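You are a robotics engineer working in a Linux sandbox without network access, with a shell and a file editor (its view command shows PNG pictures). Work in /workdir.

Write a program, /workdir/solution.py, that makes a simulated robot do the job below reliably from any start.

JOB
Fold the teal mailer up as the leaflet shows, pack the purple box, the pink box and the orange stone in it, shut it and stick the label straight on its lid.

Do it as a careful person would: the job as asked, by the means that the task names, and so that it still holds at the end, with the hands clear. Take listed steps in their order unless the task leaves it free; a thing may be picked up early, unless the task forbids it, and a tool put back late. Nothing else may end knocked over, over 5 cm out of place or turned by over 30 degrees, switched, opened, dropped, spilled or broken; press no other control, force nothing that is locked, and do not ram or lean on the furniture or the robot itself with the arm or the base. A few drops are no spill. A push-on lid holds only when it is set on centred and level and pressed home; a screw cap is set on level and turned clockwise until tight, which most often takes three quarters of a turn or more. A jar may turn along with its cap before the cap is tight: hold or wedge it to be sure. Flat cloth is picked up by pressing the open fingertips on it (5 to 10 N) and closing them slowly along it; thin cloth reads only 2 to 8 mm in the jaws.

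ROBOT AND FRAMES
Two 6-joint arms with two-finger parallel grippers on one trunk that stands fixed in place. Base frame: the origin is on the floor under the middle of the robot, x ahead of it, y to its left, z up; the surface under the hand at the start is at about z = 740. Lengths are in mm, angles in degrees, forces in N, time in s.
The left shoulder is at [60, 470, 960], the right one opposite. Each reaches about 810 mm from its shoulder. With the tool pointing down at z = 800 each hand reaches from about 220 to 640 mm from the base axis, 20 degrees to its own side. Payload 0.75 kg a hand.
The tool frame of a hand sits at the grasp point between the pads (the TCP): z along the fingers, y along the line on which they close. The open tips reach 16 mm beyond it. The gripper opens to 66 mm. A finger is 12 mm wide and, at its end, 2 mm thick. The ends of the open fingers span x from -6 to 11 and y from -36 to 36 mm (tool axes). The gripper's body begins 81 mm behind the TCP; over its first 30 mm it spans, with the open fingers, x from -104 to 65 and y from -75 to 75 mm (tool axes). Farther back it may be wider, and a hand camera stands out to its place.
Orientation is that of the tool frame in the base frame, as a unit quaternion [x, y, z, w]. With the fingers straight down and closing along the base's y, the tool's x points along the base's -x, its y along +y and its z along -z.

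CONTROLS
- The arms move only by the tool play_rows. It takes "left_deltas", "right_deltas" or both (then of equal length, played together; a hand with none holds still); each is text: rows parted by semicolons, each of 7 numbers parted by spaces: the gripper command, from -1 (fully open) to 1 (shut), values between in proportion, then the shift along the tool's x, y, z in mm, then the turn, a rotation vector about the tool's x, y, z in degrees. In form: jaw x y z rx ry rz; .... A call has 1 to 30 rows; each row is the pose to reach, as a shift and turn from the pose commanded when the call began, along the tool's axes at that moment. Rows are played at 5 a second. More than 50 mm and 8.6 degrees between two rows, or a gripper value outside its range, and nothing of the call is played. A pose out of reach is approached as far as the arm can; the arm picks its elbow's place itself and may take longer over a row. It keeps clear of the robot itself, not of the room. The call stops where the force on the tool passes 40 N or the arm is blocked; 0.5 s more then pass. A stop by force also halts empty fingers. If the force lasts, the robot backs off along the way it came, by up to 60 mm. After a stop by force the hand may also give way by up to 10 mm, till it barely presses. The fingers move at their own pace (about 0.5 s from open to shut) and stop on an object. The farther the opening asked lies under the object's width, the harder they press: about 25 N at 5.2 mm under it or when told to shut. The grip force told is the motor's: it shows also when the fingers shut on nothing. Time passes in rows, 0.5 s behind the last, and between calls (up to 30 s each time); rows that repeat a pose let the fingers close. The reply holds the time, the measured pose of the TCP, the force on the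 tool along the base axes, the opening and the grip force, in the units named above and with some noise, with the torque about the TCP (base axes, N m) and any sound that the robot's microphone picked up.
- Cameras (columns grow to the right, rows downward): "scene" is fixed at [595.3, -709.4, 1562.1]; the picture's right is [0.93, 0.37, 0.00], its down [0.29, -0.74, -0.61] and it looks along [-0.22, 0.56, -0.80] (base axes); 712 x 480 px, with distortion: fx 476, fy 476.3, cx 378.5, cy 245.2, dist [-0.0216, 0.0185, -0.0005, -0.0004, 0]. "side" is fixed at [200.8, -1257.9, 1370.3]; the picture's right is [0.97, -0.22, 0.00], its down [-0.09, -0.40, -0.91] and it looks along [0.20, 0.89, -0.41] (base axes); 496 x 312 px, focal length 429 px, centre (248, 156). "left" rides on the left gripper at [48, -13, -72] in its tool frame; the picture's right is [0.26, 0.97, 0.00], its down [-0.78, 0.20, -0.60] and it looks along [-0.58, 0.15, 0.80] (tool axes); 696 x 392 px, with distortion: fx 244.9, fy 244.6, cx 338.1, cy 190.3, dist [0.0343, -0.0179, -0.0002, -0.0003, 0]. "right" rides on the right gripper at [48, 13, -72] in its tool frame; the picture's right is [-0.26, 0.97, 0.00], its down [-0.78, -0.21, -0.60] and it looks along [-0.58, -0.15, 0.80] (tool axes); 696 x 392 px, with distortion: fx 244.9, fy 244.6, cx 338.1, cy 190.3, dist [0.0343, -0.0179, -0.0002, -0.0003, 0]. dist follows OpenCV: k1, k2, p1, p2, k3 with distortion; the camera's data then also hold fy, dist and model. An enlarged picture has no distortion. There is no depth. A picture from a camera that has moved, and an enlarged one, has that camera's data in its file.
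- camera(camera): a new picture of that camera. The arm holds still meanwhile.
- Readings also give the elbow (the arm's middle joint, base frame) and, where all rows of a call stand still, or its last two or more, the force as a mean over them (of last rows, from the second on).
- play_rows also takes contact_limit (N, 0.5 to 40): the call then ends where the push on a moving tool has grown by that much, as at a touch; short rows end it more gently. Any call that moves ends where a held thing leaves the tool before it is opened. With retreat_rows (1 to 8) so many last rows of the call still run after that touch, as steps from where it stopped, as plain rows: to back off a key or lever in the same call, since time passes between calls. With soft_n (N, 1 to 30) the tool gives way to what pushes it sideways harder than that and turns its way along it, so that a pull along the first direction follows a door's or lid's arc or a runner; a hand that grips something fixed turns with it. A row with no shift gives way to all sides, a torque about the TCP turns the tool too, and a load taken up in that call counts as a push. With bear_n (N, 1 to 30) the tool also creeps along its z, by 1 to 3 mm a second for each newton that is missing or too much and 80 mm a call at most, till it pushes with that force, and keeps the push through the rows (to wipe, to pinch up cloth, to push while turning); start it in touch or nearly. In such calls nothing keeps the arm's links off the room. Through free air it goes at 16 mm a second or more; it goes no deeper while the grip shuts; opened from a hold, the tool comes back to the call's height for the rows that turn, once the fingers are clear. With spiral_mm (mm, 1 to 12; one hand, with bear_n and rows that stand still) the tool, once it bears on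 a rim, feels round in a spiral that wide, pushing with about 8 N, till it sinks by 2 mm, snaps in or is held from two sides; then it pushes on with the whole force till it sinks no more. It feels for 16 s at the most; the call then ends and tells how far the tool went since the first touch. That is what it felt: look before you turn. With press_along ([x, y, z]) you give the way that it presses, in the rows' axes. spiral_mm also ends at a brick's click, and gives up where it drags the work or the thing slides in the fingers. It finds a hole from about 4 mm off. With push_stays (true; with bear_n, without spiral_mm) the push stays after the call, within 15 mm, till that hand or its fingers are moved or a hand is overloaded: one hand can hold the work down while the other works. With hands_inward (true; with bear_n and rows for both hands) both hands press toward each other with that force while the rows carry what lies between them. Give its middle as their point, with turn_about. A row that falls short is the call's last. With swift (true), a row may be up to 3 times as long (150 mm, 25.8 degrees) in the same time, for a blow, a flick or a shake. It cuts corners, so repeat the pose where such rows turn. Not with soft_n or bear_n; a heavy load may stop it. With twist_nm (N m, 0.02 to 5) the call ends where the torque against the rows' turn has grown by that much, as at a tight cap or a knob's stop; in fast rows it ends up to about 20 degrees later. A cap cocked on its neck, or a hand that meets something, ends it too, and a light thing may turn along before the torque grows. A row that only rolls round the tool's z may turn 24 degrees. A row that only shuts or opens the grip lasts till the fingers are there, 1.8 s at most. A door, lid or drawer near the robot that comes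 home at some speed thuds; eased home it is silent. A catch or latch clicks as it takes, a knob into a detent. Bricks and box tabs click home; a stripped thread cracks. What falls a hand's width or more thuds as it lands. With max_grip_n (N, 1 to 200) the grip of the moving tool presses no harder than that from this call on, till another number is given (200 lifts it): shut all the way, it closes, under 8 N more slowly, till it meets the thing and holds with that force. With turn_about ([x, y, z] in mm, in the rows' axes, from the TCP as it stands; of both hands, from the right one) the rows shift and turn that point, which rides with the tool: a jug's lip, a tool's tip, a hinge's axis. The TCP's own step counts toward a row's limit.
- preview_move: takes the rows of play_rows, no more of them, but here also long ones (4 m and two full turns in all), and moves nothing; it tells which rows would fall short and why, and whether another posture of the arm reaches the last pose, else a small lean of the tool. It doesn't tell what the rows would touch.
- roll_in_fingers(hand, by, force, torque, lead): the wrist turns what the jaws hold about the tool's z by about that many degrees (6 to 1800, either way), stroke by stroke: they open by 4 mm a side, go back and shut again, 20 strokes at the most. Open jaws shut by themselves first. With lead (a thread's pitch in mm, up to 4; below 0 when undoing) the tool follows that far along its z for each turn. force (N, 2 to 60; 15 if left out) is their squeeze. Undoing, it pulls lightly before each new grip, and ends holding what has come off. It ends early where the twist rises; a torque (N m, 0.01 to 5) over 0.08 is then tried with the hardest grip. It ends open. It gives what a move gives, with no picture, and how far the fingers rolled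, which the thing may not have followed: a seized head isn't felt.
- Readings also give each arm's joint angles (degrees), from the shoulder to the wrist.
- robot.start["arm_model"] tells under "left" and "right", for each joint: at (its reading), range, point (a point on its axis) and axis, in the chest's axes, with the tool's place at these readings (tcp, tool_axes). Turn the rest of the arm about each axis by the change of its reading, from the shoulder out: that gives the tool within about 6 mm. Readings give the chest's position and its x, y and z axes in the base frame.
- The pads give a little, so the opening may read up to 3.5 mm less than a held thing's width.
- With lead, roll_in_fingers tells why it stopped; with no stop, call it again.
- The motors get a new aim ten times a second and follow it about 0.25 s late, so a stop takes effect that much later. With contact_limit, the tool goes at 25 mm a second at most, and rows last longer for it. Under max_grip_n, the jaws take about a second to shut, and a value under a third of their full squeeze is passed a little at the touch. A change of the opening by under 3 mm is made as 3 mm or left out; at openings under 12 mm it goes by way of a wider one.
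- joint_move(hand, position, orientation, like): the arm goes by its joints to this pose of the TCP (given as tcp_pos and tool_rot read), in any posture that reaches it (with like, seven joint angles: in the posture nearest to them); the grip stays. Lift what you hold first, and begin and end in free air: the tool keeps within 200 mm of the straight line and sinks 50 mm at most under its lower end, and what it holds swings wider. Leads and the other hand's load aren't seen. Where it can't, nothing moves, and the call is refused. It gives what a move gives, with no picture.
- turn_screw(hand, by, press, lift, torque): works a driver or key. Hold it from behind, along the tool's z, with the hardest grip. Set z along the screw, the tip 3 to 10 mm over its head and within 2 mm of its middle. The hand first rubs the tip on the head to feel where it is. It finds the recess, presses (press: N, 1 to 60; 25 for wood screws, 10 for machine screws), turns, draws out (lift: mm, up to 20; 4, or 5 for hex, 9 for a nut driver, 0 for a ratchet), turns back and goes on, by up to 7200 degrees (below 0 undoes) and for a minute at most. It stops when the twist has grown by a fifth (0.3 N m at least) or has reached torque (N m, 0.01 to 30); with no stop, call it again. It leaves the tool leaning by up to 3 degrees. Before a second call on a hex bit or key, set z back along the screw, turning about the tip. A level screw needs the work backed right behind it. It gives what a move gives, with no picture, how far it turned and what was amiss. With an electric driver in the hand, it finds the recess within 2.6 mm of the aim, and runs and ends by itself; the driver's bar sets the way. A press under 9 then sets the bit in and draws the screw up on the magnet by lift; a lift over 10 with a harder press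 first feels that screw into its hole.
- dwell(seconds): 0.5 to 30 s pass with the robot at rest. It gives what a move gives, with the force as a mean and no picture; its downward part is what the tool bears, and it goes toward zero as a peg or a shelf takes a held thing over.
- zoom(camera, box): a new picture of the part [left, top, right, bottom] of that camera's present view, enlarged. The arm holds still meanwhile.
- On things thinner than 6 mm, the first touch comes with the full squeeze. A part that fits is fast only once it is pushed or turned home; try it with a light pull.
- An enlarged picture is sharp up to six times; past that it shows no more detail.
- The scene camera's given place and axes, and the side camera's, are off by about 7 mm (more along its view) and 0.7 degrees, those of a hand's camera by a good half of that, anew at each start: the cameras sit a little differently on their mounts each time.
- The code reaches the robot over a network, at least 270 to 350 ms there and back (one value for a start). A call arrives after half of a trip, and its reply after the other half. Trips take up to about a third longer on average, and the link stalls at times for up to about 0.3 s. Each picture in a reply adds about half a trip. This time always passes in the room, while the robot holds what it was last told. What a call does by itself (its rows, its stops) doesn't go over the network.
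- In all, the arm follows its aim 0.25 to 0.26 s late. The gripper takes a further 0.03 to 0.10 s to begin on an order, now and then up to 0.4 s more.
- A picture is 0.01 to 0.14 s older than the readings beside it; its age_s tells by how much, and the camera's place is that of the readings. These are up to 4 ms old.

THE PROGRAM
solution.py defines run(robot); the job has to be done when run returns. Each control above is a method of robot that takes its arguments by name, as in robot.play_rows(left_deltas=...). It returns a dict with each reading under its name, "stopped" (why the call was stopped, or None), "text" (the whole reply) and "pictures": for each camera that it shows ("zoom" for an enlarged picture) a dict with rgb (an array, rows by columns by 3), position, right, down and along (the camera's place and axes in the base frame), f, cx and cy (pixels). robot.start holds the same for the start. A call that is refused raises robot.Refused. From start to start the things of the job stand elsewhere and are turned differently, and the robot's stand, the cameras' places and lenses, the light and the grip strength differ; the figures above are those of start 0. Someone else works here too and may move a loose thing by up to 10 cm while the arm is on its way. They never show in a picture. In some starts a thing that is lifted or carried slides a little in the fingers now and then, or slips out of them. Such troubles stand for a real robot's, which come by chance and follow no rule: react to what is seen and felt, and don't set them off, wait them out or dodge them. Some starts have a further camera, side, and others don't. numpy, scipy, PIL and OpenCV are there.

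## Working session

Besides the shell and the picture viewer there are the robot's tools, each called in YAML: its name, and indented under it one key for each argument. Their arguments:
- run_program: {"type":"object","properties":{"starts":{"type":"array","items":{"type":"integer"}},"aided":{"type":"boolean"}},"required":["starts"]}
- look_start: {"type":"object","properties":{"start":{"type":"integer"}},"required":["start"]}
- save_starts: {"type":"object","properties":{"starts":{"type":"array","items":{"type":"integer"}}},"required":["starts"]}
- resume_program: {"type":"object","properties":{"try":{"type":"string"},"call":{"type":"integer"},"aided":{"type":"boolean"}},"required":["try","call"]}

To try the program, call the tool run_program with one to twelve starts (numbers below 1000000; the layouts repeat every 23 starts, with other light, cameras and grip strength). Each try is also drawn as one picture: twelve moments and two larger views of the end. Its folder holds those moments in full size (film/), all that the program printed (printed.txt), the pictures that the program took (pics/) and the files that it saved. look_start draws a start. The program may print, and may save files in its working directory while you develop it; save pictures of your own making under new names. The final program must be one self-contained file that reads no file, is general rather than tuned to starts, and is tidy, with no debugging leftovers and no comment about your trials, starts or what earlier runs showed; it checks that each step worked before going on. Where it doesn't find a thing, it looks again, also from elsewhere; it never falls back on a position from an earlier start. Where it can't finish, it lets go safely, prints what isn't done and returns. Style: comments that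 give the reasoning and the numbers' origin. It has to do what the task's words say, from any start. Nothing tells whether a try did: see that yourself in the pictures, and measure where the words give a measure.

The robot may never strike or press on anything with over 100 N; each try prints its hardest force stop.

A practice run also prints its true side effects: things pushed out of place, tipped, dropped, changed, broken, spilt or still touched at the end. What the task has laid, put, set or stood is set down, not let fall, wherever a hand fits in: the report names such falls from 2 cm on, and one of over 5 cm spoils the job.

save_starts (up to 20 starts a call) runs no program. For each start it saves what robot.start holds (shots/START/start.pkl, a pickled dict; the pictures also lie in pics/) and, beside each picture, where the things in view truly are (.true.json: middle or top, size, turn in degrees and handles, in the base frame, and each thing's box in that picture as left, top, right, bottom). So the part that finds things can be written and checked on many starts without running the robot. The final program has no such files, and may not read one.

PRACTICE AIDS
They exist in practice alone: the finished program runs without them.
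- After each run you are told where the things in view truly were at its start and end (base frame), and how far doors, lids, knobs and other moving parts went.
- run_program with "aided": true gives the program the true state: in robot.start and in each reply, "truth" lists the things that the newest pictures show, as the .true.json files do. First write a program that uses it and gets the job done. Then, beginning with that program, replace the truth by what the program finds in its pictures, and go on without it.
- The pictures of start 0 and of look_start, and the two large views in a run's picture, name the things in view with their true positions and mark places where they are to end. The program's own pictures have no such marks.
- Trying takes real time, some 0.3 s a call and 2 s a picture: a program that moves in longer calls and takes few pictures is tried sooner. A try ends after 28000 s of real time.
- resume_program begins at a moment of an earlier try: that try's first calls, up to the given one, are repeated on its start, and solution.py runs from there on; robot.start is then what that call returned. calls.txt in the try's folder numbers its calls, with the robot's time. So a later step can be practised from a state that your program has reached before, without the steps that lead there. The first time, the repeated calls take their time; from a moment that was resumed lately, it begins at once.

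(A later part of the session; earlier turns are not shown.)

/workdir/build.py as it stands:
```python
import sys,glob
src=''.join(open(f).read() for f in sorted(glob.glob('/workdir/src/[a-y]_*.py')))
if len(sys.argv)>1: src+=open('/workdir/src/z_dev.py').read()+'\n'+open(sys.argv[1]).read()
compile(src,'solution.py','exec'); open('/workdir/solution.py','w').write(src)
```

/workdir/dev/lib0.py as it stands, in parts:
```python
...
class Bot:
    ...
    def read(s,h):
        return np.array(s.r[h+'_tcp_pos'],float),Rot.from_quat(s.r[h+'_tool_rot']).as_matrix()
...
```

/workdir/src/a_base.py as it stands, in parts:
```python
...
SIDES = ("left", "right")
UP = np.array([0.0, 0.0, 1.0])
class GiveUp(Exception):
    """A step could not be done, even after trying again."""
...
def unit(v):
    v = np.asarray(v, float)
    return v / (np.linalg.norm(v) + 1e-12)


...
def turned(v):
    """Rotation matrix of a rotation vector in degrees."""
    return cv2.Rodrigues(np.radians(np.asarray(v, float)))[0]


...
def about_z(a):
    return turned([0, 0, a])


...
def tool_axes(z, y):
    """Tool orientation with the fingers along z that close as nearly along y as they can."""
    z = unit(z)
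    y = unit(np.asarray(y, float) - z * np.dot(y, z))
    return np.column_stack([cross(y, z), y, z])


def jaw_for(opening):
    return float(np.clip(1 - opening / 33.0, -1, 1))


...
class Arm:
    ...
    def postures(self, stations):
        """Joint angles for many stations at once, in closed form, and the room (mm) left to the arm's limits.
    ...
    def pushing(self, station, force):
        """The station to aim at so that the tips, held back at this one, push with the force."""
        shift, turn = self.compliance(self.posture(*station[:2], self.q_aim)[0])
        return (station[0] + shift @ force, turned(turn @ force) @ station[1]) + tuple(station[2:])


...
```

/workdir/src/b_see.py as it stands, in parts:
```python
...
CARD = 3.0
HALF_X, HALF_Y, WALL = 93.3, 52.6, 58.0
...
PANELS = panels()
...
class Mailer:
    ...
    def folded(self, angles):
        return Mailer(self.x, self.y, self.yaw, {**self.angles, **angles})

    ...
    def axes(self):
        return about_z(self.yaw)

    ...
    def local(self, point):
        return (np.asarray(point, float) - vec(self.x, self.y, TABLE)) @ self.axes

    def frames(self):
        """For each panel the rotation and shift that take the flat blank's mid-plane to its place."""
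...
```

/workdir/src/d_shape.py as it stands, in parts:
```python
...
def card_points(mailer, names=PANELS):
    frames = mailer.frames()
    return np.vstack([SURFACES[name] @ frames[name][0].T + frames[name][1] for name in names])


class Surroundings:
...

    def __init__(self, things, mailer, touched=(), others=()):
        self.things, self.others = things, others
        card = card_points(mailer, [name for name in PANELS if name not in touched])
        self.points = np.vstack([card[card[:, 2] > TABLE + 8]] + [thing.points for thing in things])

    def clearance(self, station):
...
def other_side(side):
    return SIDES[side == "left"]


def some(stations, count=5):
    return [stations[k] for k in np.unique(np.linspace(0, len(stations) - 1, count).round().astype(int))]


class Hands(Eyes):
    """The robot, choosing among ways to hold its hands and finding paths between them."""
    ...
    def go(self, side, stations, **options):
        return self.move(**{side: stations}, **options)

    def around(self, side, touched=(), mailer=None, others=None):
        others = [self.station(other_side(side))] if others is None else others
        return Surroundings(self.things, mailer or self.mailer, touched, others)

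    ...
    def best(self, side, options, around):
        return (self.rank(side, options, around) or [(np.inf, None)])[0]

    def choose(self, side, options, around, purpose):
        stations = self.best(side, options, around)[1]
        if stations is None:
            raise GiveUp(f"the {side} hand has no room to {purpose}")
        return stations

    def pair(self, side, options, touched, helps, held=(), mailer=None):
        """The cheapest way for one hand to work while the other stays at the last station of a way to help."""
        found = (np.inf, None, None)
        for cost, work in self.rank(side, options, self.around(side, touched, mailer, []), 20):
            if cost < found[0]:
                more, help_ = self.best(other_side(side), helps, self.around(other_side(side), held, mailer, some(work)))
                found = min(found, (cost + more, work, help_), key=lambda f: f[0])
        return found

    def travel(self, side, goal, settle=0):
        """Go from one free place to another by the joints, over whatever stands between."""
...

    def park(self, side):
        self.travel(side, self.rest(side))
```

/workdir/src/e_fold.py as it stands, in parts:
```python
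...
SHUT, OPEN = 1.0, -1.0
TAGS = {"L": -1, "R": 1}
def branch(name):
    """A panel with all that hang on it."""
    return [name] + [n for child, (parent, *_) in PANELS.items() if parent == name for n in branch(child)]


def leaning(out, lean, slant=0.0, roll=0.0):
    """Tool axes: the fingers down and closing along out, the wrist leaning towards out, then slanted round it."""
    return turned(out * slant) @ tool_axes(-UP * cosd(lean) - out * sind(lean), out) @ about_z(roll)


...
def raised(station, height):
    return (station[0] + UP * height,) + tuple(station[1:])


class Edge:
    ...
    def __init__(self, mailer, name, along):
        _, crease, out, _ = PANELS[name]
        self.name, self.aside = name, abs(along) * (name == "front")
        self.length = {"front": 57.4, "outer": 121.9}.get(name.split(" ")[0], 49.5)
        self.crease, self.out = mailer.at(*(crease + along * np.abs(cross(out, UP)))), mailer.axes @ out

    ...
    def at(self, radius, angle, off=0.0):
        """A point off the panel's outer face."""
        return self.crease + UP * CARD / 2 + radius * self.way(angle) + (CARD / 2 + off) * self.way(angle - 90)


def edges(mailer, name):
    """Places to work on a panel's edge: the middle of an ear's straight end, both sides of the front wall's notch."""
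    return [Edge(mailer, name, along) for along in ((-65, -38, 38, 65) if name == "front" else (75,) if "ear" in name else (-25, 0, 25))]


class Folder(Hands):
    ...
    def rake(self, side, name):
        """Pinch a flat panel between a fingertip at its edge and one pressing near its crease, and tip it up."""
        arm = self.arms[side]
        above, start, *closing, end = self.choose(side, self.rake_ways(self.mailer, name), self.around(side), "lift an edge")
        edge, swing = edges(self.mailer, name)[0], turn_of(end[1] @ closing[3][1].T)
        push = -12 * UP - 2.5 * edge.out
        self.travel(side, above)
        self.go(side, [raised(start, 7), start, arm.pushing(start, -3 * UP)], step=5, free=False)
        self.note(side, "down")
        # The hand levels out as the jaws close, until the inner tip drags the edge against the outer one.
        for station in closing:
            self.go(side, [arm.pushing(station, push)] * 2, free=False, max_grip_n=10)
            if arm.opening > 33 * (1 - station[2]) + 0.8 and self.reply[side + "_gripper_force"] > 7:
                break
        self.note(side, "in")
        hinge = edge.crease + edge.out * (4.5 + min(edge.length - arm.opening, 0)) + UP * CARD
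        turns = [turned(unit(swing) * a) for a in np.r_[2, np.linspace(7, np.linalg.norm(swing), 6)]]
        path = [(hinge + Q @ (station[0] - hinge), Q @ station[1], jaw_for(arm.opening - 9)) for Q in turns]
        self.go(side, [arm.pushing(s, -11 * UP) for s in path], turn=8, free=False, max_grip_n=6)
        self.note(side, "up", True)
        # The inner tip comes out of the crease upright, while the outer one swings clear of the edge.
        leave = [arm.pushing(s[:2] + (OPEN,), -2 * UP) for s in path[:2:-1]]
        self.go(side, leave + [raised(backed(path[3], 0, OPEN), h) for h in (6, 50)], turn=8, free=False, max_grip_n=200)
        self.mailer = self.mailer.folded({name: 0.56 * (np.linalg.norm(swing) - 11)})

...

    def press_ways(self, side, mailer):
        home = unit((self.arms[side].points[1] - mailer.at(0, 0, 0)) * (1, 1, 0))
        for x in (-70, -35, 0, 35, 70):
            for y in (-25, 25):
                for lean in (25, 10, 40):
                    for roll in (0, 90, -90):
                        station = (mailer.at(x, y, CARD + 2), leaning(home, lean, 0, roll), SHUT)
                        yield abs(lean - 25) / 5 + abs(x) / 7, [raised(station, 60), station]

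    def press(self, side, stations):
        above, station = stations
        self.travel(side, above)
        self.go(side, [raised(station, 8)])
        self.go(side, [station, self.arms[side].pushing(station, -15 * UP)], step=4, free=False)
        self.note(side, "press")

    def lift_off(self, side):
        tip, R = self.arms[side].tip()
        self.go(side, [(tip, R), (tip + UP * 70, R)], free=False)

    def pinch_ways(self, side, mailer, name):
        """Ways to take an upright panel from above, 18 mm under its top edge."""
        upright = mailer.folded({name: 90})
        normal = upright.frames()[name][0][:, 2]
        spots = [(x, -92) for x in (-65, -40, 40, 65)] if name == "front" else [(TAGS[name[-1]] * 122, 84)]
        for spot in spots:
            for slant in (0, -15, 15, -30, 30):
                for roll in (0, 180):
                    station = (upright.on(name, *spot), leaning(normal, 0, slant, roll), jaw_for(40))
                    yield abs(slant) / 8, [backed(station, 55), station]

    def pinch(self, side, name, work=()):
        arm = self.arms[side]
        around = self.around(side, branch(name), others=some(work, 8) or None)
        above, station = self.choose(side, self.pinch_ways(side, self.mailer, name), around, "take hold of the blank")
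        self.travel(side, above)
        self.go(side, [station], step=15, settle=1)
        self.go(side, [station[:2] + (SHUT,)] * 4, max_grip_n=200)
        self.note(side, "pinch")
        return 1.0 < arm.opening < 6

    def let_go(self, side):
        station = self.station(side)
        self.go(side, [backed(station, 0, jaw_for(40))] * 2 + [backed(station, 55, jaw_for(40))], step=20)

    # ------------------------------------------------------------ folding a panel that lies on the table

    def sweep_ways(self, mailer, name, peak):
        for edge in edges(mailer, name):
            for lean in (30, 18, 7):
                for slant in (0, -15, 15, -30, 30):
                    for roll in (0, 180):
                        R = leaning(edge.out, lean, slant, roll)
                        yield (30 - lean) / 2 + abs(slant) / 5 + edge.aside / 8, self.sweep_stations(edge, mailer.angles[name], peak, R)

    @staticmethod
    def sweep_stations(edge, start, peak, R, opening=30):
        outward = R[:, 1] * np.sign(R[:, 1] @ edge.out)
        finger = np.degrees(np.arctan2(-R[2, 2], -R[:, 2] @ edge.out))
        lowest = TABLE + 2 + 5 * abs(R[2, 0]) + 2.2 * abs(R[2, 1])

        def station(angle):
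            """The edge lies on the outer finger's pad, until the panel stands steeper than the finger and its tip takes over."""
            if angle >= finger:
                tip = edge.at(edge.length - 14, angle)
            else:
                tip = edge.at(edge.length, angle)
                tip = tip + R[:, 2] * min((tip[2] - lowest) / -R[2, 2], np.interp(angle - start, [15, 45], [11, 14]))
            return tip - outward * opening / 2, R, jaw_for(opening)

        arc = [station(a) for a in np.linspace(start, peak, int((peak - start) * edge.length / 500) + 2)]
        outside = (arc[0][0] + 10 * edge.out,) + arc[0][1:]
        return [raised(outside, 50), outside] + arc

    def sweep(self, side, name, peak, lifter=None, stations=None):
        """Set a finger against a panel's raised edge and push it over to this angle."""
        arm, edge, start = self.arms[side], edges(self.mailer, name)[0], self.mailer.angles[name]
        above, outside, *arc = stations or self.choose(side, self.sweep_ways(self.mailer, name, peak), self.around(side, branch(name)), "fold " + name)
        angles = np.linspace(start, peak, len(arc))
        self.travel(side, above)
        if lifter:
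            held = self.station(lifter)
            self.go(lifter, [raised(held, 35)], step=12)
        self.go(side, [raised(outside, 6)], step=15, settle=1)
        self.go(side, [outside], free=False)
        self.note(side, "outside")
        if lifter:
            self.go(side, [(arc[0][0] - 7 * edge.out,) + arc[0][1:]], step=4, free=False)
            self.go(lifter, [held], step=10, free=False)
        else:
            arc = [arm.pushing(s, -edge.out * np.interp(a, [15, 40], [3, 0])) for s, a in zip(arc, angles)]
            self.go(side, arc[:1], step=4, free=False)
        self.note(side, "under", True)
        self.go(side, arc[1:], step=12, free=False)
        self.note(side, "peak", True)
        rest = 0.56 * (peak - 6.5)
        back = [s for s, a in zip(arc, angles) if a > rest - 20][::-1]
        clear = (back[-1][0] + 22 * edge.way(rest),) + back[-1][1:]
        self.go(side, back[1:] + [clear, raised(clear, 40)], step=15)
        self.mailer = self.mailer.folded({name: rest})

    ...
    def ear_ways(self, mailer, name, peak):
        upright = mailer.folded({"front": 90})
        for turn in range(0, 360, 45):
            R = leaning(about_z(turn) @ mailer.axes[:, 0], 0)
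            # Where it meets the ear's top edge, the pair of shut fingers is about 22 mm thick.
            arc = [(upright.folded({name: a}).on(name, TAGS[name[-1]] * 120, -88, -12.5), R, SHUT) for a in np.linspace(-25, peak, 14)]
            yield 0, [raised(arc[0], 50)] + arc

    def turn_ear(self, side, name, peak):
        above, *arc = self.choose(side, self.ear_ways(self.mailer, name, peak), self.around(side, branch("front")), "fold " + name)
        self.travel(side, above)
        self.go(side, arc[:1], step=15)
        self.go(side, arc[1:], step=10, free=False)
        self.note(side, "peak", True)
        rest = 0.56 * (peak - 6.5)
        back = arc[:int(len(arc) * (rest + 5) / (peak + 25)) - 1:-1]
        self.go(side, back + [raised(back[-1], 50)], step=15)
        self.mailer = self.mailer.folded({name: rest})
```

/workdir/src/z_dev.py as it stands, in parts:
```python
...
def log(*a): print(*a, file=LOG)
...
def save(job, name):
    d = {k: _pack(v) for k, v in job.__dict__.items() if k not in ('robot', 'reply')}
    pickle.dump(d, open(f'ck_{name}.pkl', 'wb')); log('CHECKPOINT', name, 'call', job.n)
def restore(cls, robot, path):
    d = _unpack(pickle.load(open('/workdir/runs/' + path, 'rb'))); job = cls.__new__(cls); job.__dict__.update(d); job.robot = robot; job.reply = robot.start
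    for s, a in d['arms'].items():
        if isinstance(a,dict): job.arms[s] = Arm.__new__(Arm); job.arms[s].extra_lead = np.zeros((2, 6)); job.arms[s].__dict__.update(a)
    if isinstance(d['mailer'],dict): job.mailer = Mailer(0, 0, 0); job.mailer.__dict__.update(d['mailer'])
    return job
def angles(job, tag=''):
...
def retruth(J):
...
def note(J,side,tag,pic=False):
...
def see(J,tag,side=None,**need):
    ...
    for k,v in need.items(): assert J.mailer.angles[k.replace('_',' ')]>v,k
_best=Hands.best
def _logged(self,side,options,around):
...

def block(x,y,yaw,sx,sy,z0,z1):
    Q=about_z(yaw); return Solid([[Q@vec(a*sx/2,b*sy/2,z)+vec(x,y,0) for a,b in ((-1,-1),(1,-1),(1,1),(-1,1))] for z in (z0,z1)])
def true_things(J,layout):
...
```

```bash
cd /workdir; python3 - <<'E'
s=open('src/d_shape.py').read()
s=s.replace('''    def __init__(self, things, mailer, touched=(), others=()):
        self.things, self.others = things, others
        card = card_points(mailer, [name for name in PANELS if name not in touched])
''','''    def __init__(self, things, mailers, touched=(), others=()):
        self.things, self.others = things, others
        card = np.unique(np.vstack([card_points(m, [name for name in PANELS if name not in touched]) for m in mailers]).round(1), axis=0)
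''')
s=s.replace('''    def around(self, side, touched=(), mailer=None, others=None):''','''    def around(self, side, touched=(), mailers=None, others=None):''').replace("mailer or self.mailer, touched, others)","mailers or [self.mailer], touched, others)")
s=s.replace("helps, held=(), mailer=None):","helps, held, mailers):").replace("self.around(side, touched, mailer, [])","self.around(side, touched, mailers[:1], [])").replace("held, mailer, some(work)","held, mailers, some(work)")
open('src/d_shape.py','w').write(s)
s=open('src/e_fold.py').read()
s=s.replace('opening=30','opening=50')
s=s.replace('''def leaning(''','''def swung(mailer, name, angle):
    """The mailer at some moments while this crease folds to the angle."""
    return [mailer.folded({name: a}) for a in np.linspace(mailer.angles[name], angle, 8)]


def leaning(''')
s=s.replace('''        upright = mailer.folded({name: 90})
        normal = upright.frames()[name][0][:, 2]
''','''        upright = mailer.folded({name: np.clip(mailer.angles[name], 75, 84 if name == "front" else 95)})
        normal = upright.frames()[name][0][:, 2]
''')
s=s.replace('''leaning(normal, 0, slant, roll), jaw_for(40))''','''turned(normal * slant) @ tool_axes(-UP, normal) @ about_z(roll), jaw_for(40))''')
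s=s.replace("        upright = mailer.folded({\"front\": 90})\n","        upright = mailer\n")
s=s.replace("if a > rest - 20]","if a > rest - 600 / edge.length]")
s=s.replace('''    # ------------------------------------------------------------ folding a panel that lies''','''    def tipped(self, station, tag, angle):
        """The station of a hand that holds the blank, once the blank is tipped about its crease on this side."""
        hinge, Q = self.mailer.at(TAGS[tag] * HALF_X, 0, 0), turned(self.mailer.axes[:, 1] * TAGS[tag] * angle)
        return hinge + Q @ (station[0] - hinge), Q @ station[1], station[2]

    def tip_over(self, side, tag, angle):
        """Tip the held blank sideways, so that the table bends up all the panels of that side."""
        path = [self.tipped(self.station(side), tag, a) for a in np.linspace(0, angle, 10)]
        self.go(side, path[1:], free=False)
        self.note(side, "tipped", True)
        self.go(side, path[-2::-1], free=False)

    # ------------------------------------------------------------ folding a panel that lies''')
open('src/e_fold.py','w').write(s)
E
cat > x.py <<'E'
def run(robot):
    J=restore(Folder,robot,'026_start22/ck_placed.pkl'); retruth(J); true_things(J,22)
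    work=lambda side,name,peak: J.best(side,J.sweep_ways(J.mailer.folded({name:20}),name,peak),J.around(side,branch(name),others=[]))[1]
    ear=lambda side,name,peak: J.best(side,J.ear_ways(J.mailer,name,peak),J.around(side,branch('front'),others=[]))[1]
    J.rake('right','front'); see(J,'raked','right',front=5)
    c,w,h=J.pair('right',J.sweep_ways(J.mailer,'front',157),branch('front'),list(J.press_ways('left',J.mailer)),(),swung(J.mailer,'front',157))
    J.travel('right',w[0]); J.press('left',h)
    J.sweep('right','front',157,None,w); see(J,'front','right',front=70)
    J.lift_off('left'); J.park('right')
    save(J,'front')
    for side,tag in (('right','R'),('left','L')):
        o=other_side(side)
        J.pinch(o,'front',work(side,'back ear '+tag,158)+ear(side,'front ear '+tag,158)); see(J,'held',o)
        J.turn_ear(side,'front ear '+tag,158); J.park(side); see(J,'fear',**{'front_ear_'+tag:60})
        J.tip_over(o,tag,50); see(J,'tipped')
        J.sweep(side,'back ear '+tag,160); J.park(side); see(J,'ear',**{'back_ear_'+tag:60})
        J.let_go(o); J.park(o); see(J,'free')
    save(J,'flat')
E
python3 build.py x.py && python3 dry.py 22 -v | grep -v ' A \[' | tail -22
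```

```text
   best right 3.6 room 26 gap 46 at [ 65. -82.   2.] z [0.0, 0.05, -1.0] x [1.0, 0.0, 0.0]
   best left 52.1 room 66 gap 5 at [-70.  25.   5.] z [0.15, 0.09, -0.98] x [0.5, -0.8, 0.0]
   best left 53.9 room 66 gap 5 at [-70.  25.   5.] z [0.15, 0.09, -0.98] x [0.5, -0.8, 0.0]
CHECKPOINT front call 83
   best right 0.2 room 52 gap 50 at [120.  75.  20.] z [-0.5, -0.0, -0.87] x [0.0, -1.0, -0.0]
   best right 0.1 room 78 gap 50 at [112. -80.  34.] z [0.0, 0.0, -1.0] x [0.7, -0.7, 0.0]
   best left 5.5 room 48 gap 30 at [-65. -57.  41.] z [0.5, -0.01, -0.87] x [0.9, -0.1, 0.5]
   best right 0.1 room 78 gap 30 at [112. -80.  34.] z [0.0, 0.0, -1.0] x [0.7, -0.7, 0.0]
Traceback (most recent call last):
  File "/workdir/dry.py", line 28, in <module>
    try: G['run'](Fake()); print('dry run ok')
         ~~~~~~~~^^^^^^^^
  File "/workdir/solution.py", line 1321, in run
    J.tip_over(o,tag,50); see(J,'tipped')
    ~~~~~~~~~~^^^^^^^^^^
  File "/workdir/solution.py", line 1117, in tip_over
    self.go(side, path[1:], free=False)
    ~~~~~~~^^^^^^^^^^^^^^^^^^^^^^^^^^^^
  File "/workdir/solution.py", line 882, in go
    return self.move(**{side: stations}, **options)
           ~~~~~~~~~^^^^^^^^^^^^^^^^^^^^^^^^^^^^^^^
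  File "/workdir/solution.py", line 272, in move
    paths = {side: self.joint_path(self.arms[side], stations, step, turn)
                   ~~~~~~~~~~~~~~~^^^^^^^^^^^^^^^^^^^^^^^^^^^^^^^^^^^^^^^
  File "/workdir/solution.py", line 265, in joint_path
    raise GiveUp(f"the {arm.side} hand cannot reach {np.round(goal)}")
<run_path>.GiveUp: the left hand cannot reach [335. -16. 880.]
```

```bash
cd /workdir; python3 - <<'E'
s=open('src/e_fold.py').read()
i=s.index('    def press_ways'); j=s.index('    def press(')
s=s[:i]+'''    def press_ways(self, side, mailer):
        home = unit((self.arms[side].points[1] - mailer.at(0, 0, 0)) * (1, 1, 0))
        leans = [(home, 10)] + [(about_z(heading) @ home, lean) for heading in (0, -35, 35) for lean in (25, 40)]
        for x in (-65, -35, 0, 35, 65):
            for y in (-20, 31):
                for out, lean in leans:
                    for roll in (0, 90, -90):
                        station = (mailer.at(x, y, CARD + 1), leaning(out, lean, 0, roll), SHUT)
                        yield abs(lean - 25) / 5 + abs(x) / 7, [raised(station, 70), station]

'''+s[j:]
i=s.index('    def tipped('); j=s.index('    # ------------------------------------------------------------ folding a panel that lies')
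s=s[:i]+'''    def tipping_ways(self, side, mailer, tag):
        hinge = mailer.at(TAGS[tag] * HALF_X, 0, 0)
        for cost, (above, station) in self.pinch_ways(side, mailer, "front"):
            for angle in (55, 46, 37):
                turns = [turned(mailer.axes[:, 1] * TAGS[tag] * a) for a in np.linspace(0, angle, 9)[1:]]
                yield cost + (55 - angle) / 2, [above, station] + [(hinge + Q @ (station[0] - hinge), Q @ station[1], SHUT) for Q in turns]

    def tip_over(self, side, tag):
        """Hold the front wall and tip the blank sideways, so that the table bends up all the panels of that side."""
        above, station, *path = self.choose(side, self.tipping_ways(side, self.mailer, tag), self.around(side, PANELS), "tip the blank")
        self.take_hold(side, above, station)
        self.go(side, path, turn=7, free=False)
        self.note(side, "tipped", True)
        self.go(side, path[-2::-1] + [station[:2] + (SHUT,)], turn=7, free=False)
        self.let_go(side)

'''+s[j:]
s=s.replace('''        arm = self.arms[side]
        around = self.around(side, branch(name), others=some(work, 8) or None)
        above, station = self.choose(side, self.pinch_ways(side, self.mailer, name), around, "take hold of the blank")
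        self.travel(side, above)
''','''        around = self.around(side, branch(name), others=some(work, 8) or None)
        return self.take_hold(side, *self.choose(side, self.pinch_ways(side, self.mailer, name), around, "take hold of the blank"))

    def take_hold(self, side, above, station):
        arm = self.arms[side]
        self.travel(side, above)
''')
s=s.replace('for x in (-65, -40, 40, 65)] if name','for x in (-60, -28, 28, 60)] if name')
# sweeps without a lifter; ear turn takes stations
i=s.index('    def sweep(self'); j=s.index('        self.note(side, "under", True)')
s=s[:i]+'''    def sweep(self, side, name, peak, stations):
        """Set a finger against a panel's raised edge and push it over to this angle."""
        arm, edge, start = self.arms[side], edges(self.mailer, name)[0], self.mailer.angles[name]
        above, outside, *arc = stations
        angles = np.linspace(start, peak, len(arc))
        self.go(side, [raised(outside, 6), outside], step=15)
        arc = [arm.pushing(s, -edge.out * np.interp(a, [15, 40], [edge.width / 60, 0])) for s, a in zip(arc, angles)]
        self.go(side, arc[:1], step=4, free=False)
'''+s[j:]
s=s.replace('''        self.crease, self.out =''','''        self.width = 182 if name == "front" else 54
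        self.crease, self.out =''')
s=s.replace('''    def turn_ear(self, side, name, peak):
        above, *arc = self.choose(side, self.ear_ways(self.mailer, name, peak), self.around(side, branch("front")), "fold " + name)
        self.travel(side, above)
''','''    def turn_ear(self, side, name, peak, stations):
        above, *arc = stations
''')
s+='''
    def fold(self, name, peak):
        """One hand holds the floor down while the other bends a crease to this angle."""
        ways, bend = (self.ear_ways, self.turn_ear) if "front ear" in name else (self.sweep_ways, self.sweep)
        plans = {side: self.pair(side, ways(self.mailer, name, peak), branch(name), list(self.press_ways(other_side(side), self.mailer)),
                                 (), swung(self.mailer, name, peak)) for side in SIDES}
        side = min(plans, key=lambda side: plans[side][0])
        cost, work, hold = plans[side]
        if work is None:
            raise GiveUp(f"the hands have no room to fold the {name}")
        self.report(side, cost, work, hold)
        self.make_room(side, work[0])
        self.travel(side, work[0])
        self.press(other_side(side), hold)
        bend(side, name, peak, work)
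        self.lift_off(other_side(side))
'''
s=s.replace("(tip + UP * 70, R)","(tip + UP * 80, R)")
open('src/e_fold.py','w').write(s)
s=open('src/d_shape.py').read()
s=s.replace('''    def park(self, side):''','''    def make_room(self, side, *stations):
        """Send the other hand aside where it is near these stations."""
        other = self.station(other_side(side))
        if min(np.linalg.norm(other[0] - s[0]) for s in stations) < 330:
            self.park(other_side(side))

    def park(self, side):''')
open('src/d_shape.py','w').write(s)
s=open('src/z_dev.py').read()
i=s.index('_best=Hands.best'); j=s.index('def block(')
s=s[:i]+'''def brief(J,side,st):
    q,room=J.arms[side].postures(st); R=J.mailer.axes.T@st[1][1]
    return f"{side[0]} room {room.min():.0f} at {J.mailer.local(st[1][0]).round()} z {R[:,2].round(2).tolist()} x {R[:,0].round(1).tolist()}"
def report(J,side,cost,work,hold): log('   plan',round(cost,1),brief(J,side,work),'|',brief(J,other_side(side),hold))
Hands.report=report
_choose=Hands.choose
def _logged(self,side,options,around,purpose):
    st=_choose(self,side,options,around,purpose); log('   plan',purpose,brief(self,side,st),'gap',round(min(around.clearance(s) for s in some(st))),'n',len(st)); return st
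Hands.choose=_logged
'''+s[j:]
open('src/z_dev.py','w').write(s)
E
cat > x.py <<'E'
def run(robot):
    J=restore(Folder,robot,'026_start22/ck_placed.pkl'); retruth(J); true_things(J,22)
    J.rake('right','front'); see(J,'raked','right',front=5)
    J.fold('front',157); see(J,'front','right',front=70)
    save(J,'front')
    for side,tag in (('right','R'),('left','L')):
        J.fold('front ear '+tag,160); see(J,'fear',side,**{'front_ear_'+tag:60})
    for side,tag in (('left','L'),('right','R')):
        J.park(other_side(side)); J.tip_over(side,tag); 
        J.mailer=J.mailer.folded({n+tag:22 for n in ('outer ','back ear ','wing ')}); see(J,'tipped')
    for side,tag in (('right','R'),('left','L')):
        J.fold('back ear '+tag,162); see(J,'ear',side,**{'back_ear_'+tag:60})
    J.park('left'); J.park('right'); see(J,'free')
    save(J,'flat')
E
python3 build.py x.py && time python3 dry.py 22 -v | grep -v ' A \[' | tail -22
```

```text
   plan lift an edge r room 26 at [ 65. -82.   2.] z [0.0, 0.05, -1.0] x [1.0, 0.0, 0.0] gap 46 n 9
   plan 27.3 r room 30 at [ 66. -91.  18.] z [-0.22, 0.5, -0.84] x [1.0, 0.0, -0.3] | l room 58 at [-35.  31.   4.] z [0.42, -0.02, -0.91] x [-0.0, -1.0, 0.0]
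CHECKPOINT front call 80
   plan 18.4 r room 80 at [112. -80.  34.] z [0.0, 0.0, -1.0] x [-1.0, 0.0, 0.0] | l room 61 at [-35.  31.   4.] z [0.64, -0.02, -0.77] x [-0.0, -1.0, 0.0]
   plan 23.8 l room 68 at [-112.  -80.   34.] z [0.0, 0.0, -1.0] x [1.0, -0.0, 0.0] | r room 70 at [65. 31.  4.] z [-0.42, 0.02, -0.91] x [-0.9, 0.0, 0.4]
Traceback (most recent call last):
  File "/workdir/dry.py", line 28, in <module>
    try: G['run'](Fake()); print('dry run ok')
         ~~~~~~~~^^^^^^^^
  File "/workdir/solution.py", line 1334, in run
    J.park(other_side(side)); J.tip_over(side,tag);
                              ~~~~~~~~~~^^^^^^^^^^
  File "/workdir/solution.py", line 1128, in tip_over
    above, station, *path = self.choose(side, self.tipping_ways(side, self.mailer, tag), self.around(side, PANELS), "tip the blank")
                                                                                         ~~~~~~~~~~~^^^^^^^^^^^^^^
  File "/workdir/solution.py", line 886, in around
    return Surroundings(self.things, mailers or [self.mailer], touched, others)
  File "/workdir/solution.py", line 853, in __init__
    card = np.unique(np.vstack([card_points(m, [name for name in PANELS if name not in touched]) for m in mailers]).round(1), axis=0)
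                                ~~~~~~~~~~~^^^^^^^^^^^^^^^^^^^^^^^^^^^^^^^^^^^^^^^^^^^^^^^^^^^^^
  File "/workdir/solution.py", line 845, in card_points
    return np.vstack([SURFACES[name] @ frames[name][0].T + frames[name][1] for name in names])
           ~~~~~~~~~^^^^^^^^^^^^^^^^^^^^^^^^^^^^^^^^^^^^^^^^^^^^^^^^^^^^^^^^^^^^^^^^^^^^^^^^^^
ValueError: need at least one array to concatenate

real	0m13.615s
user	0m13.752s
sys	0m0.065s
```

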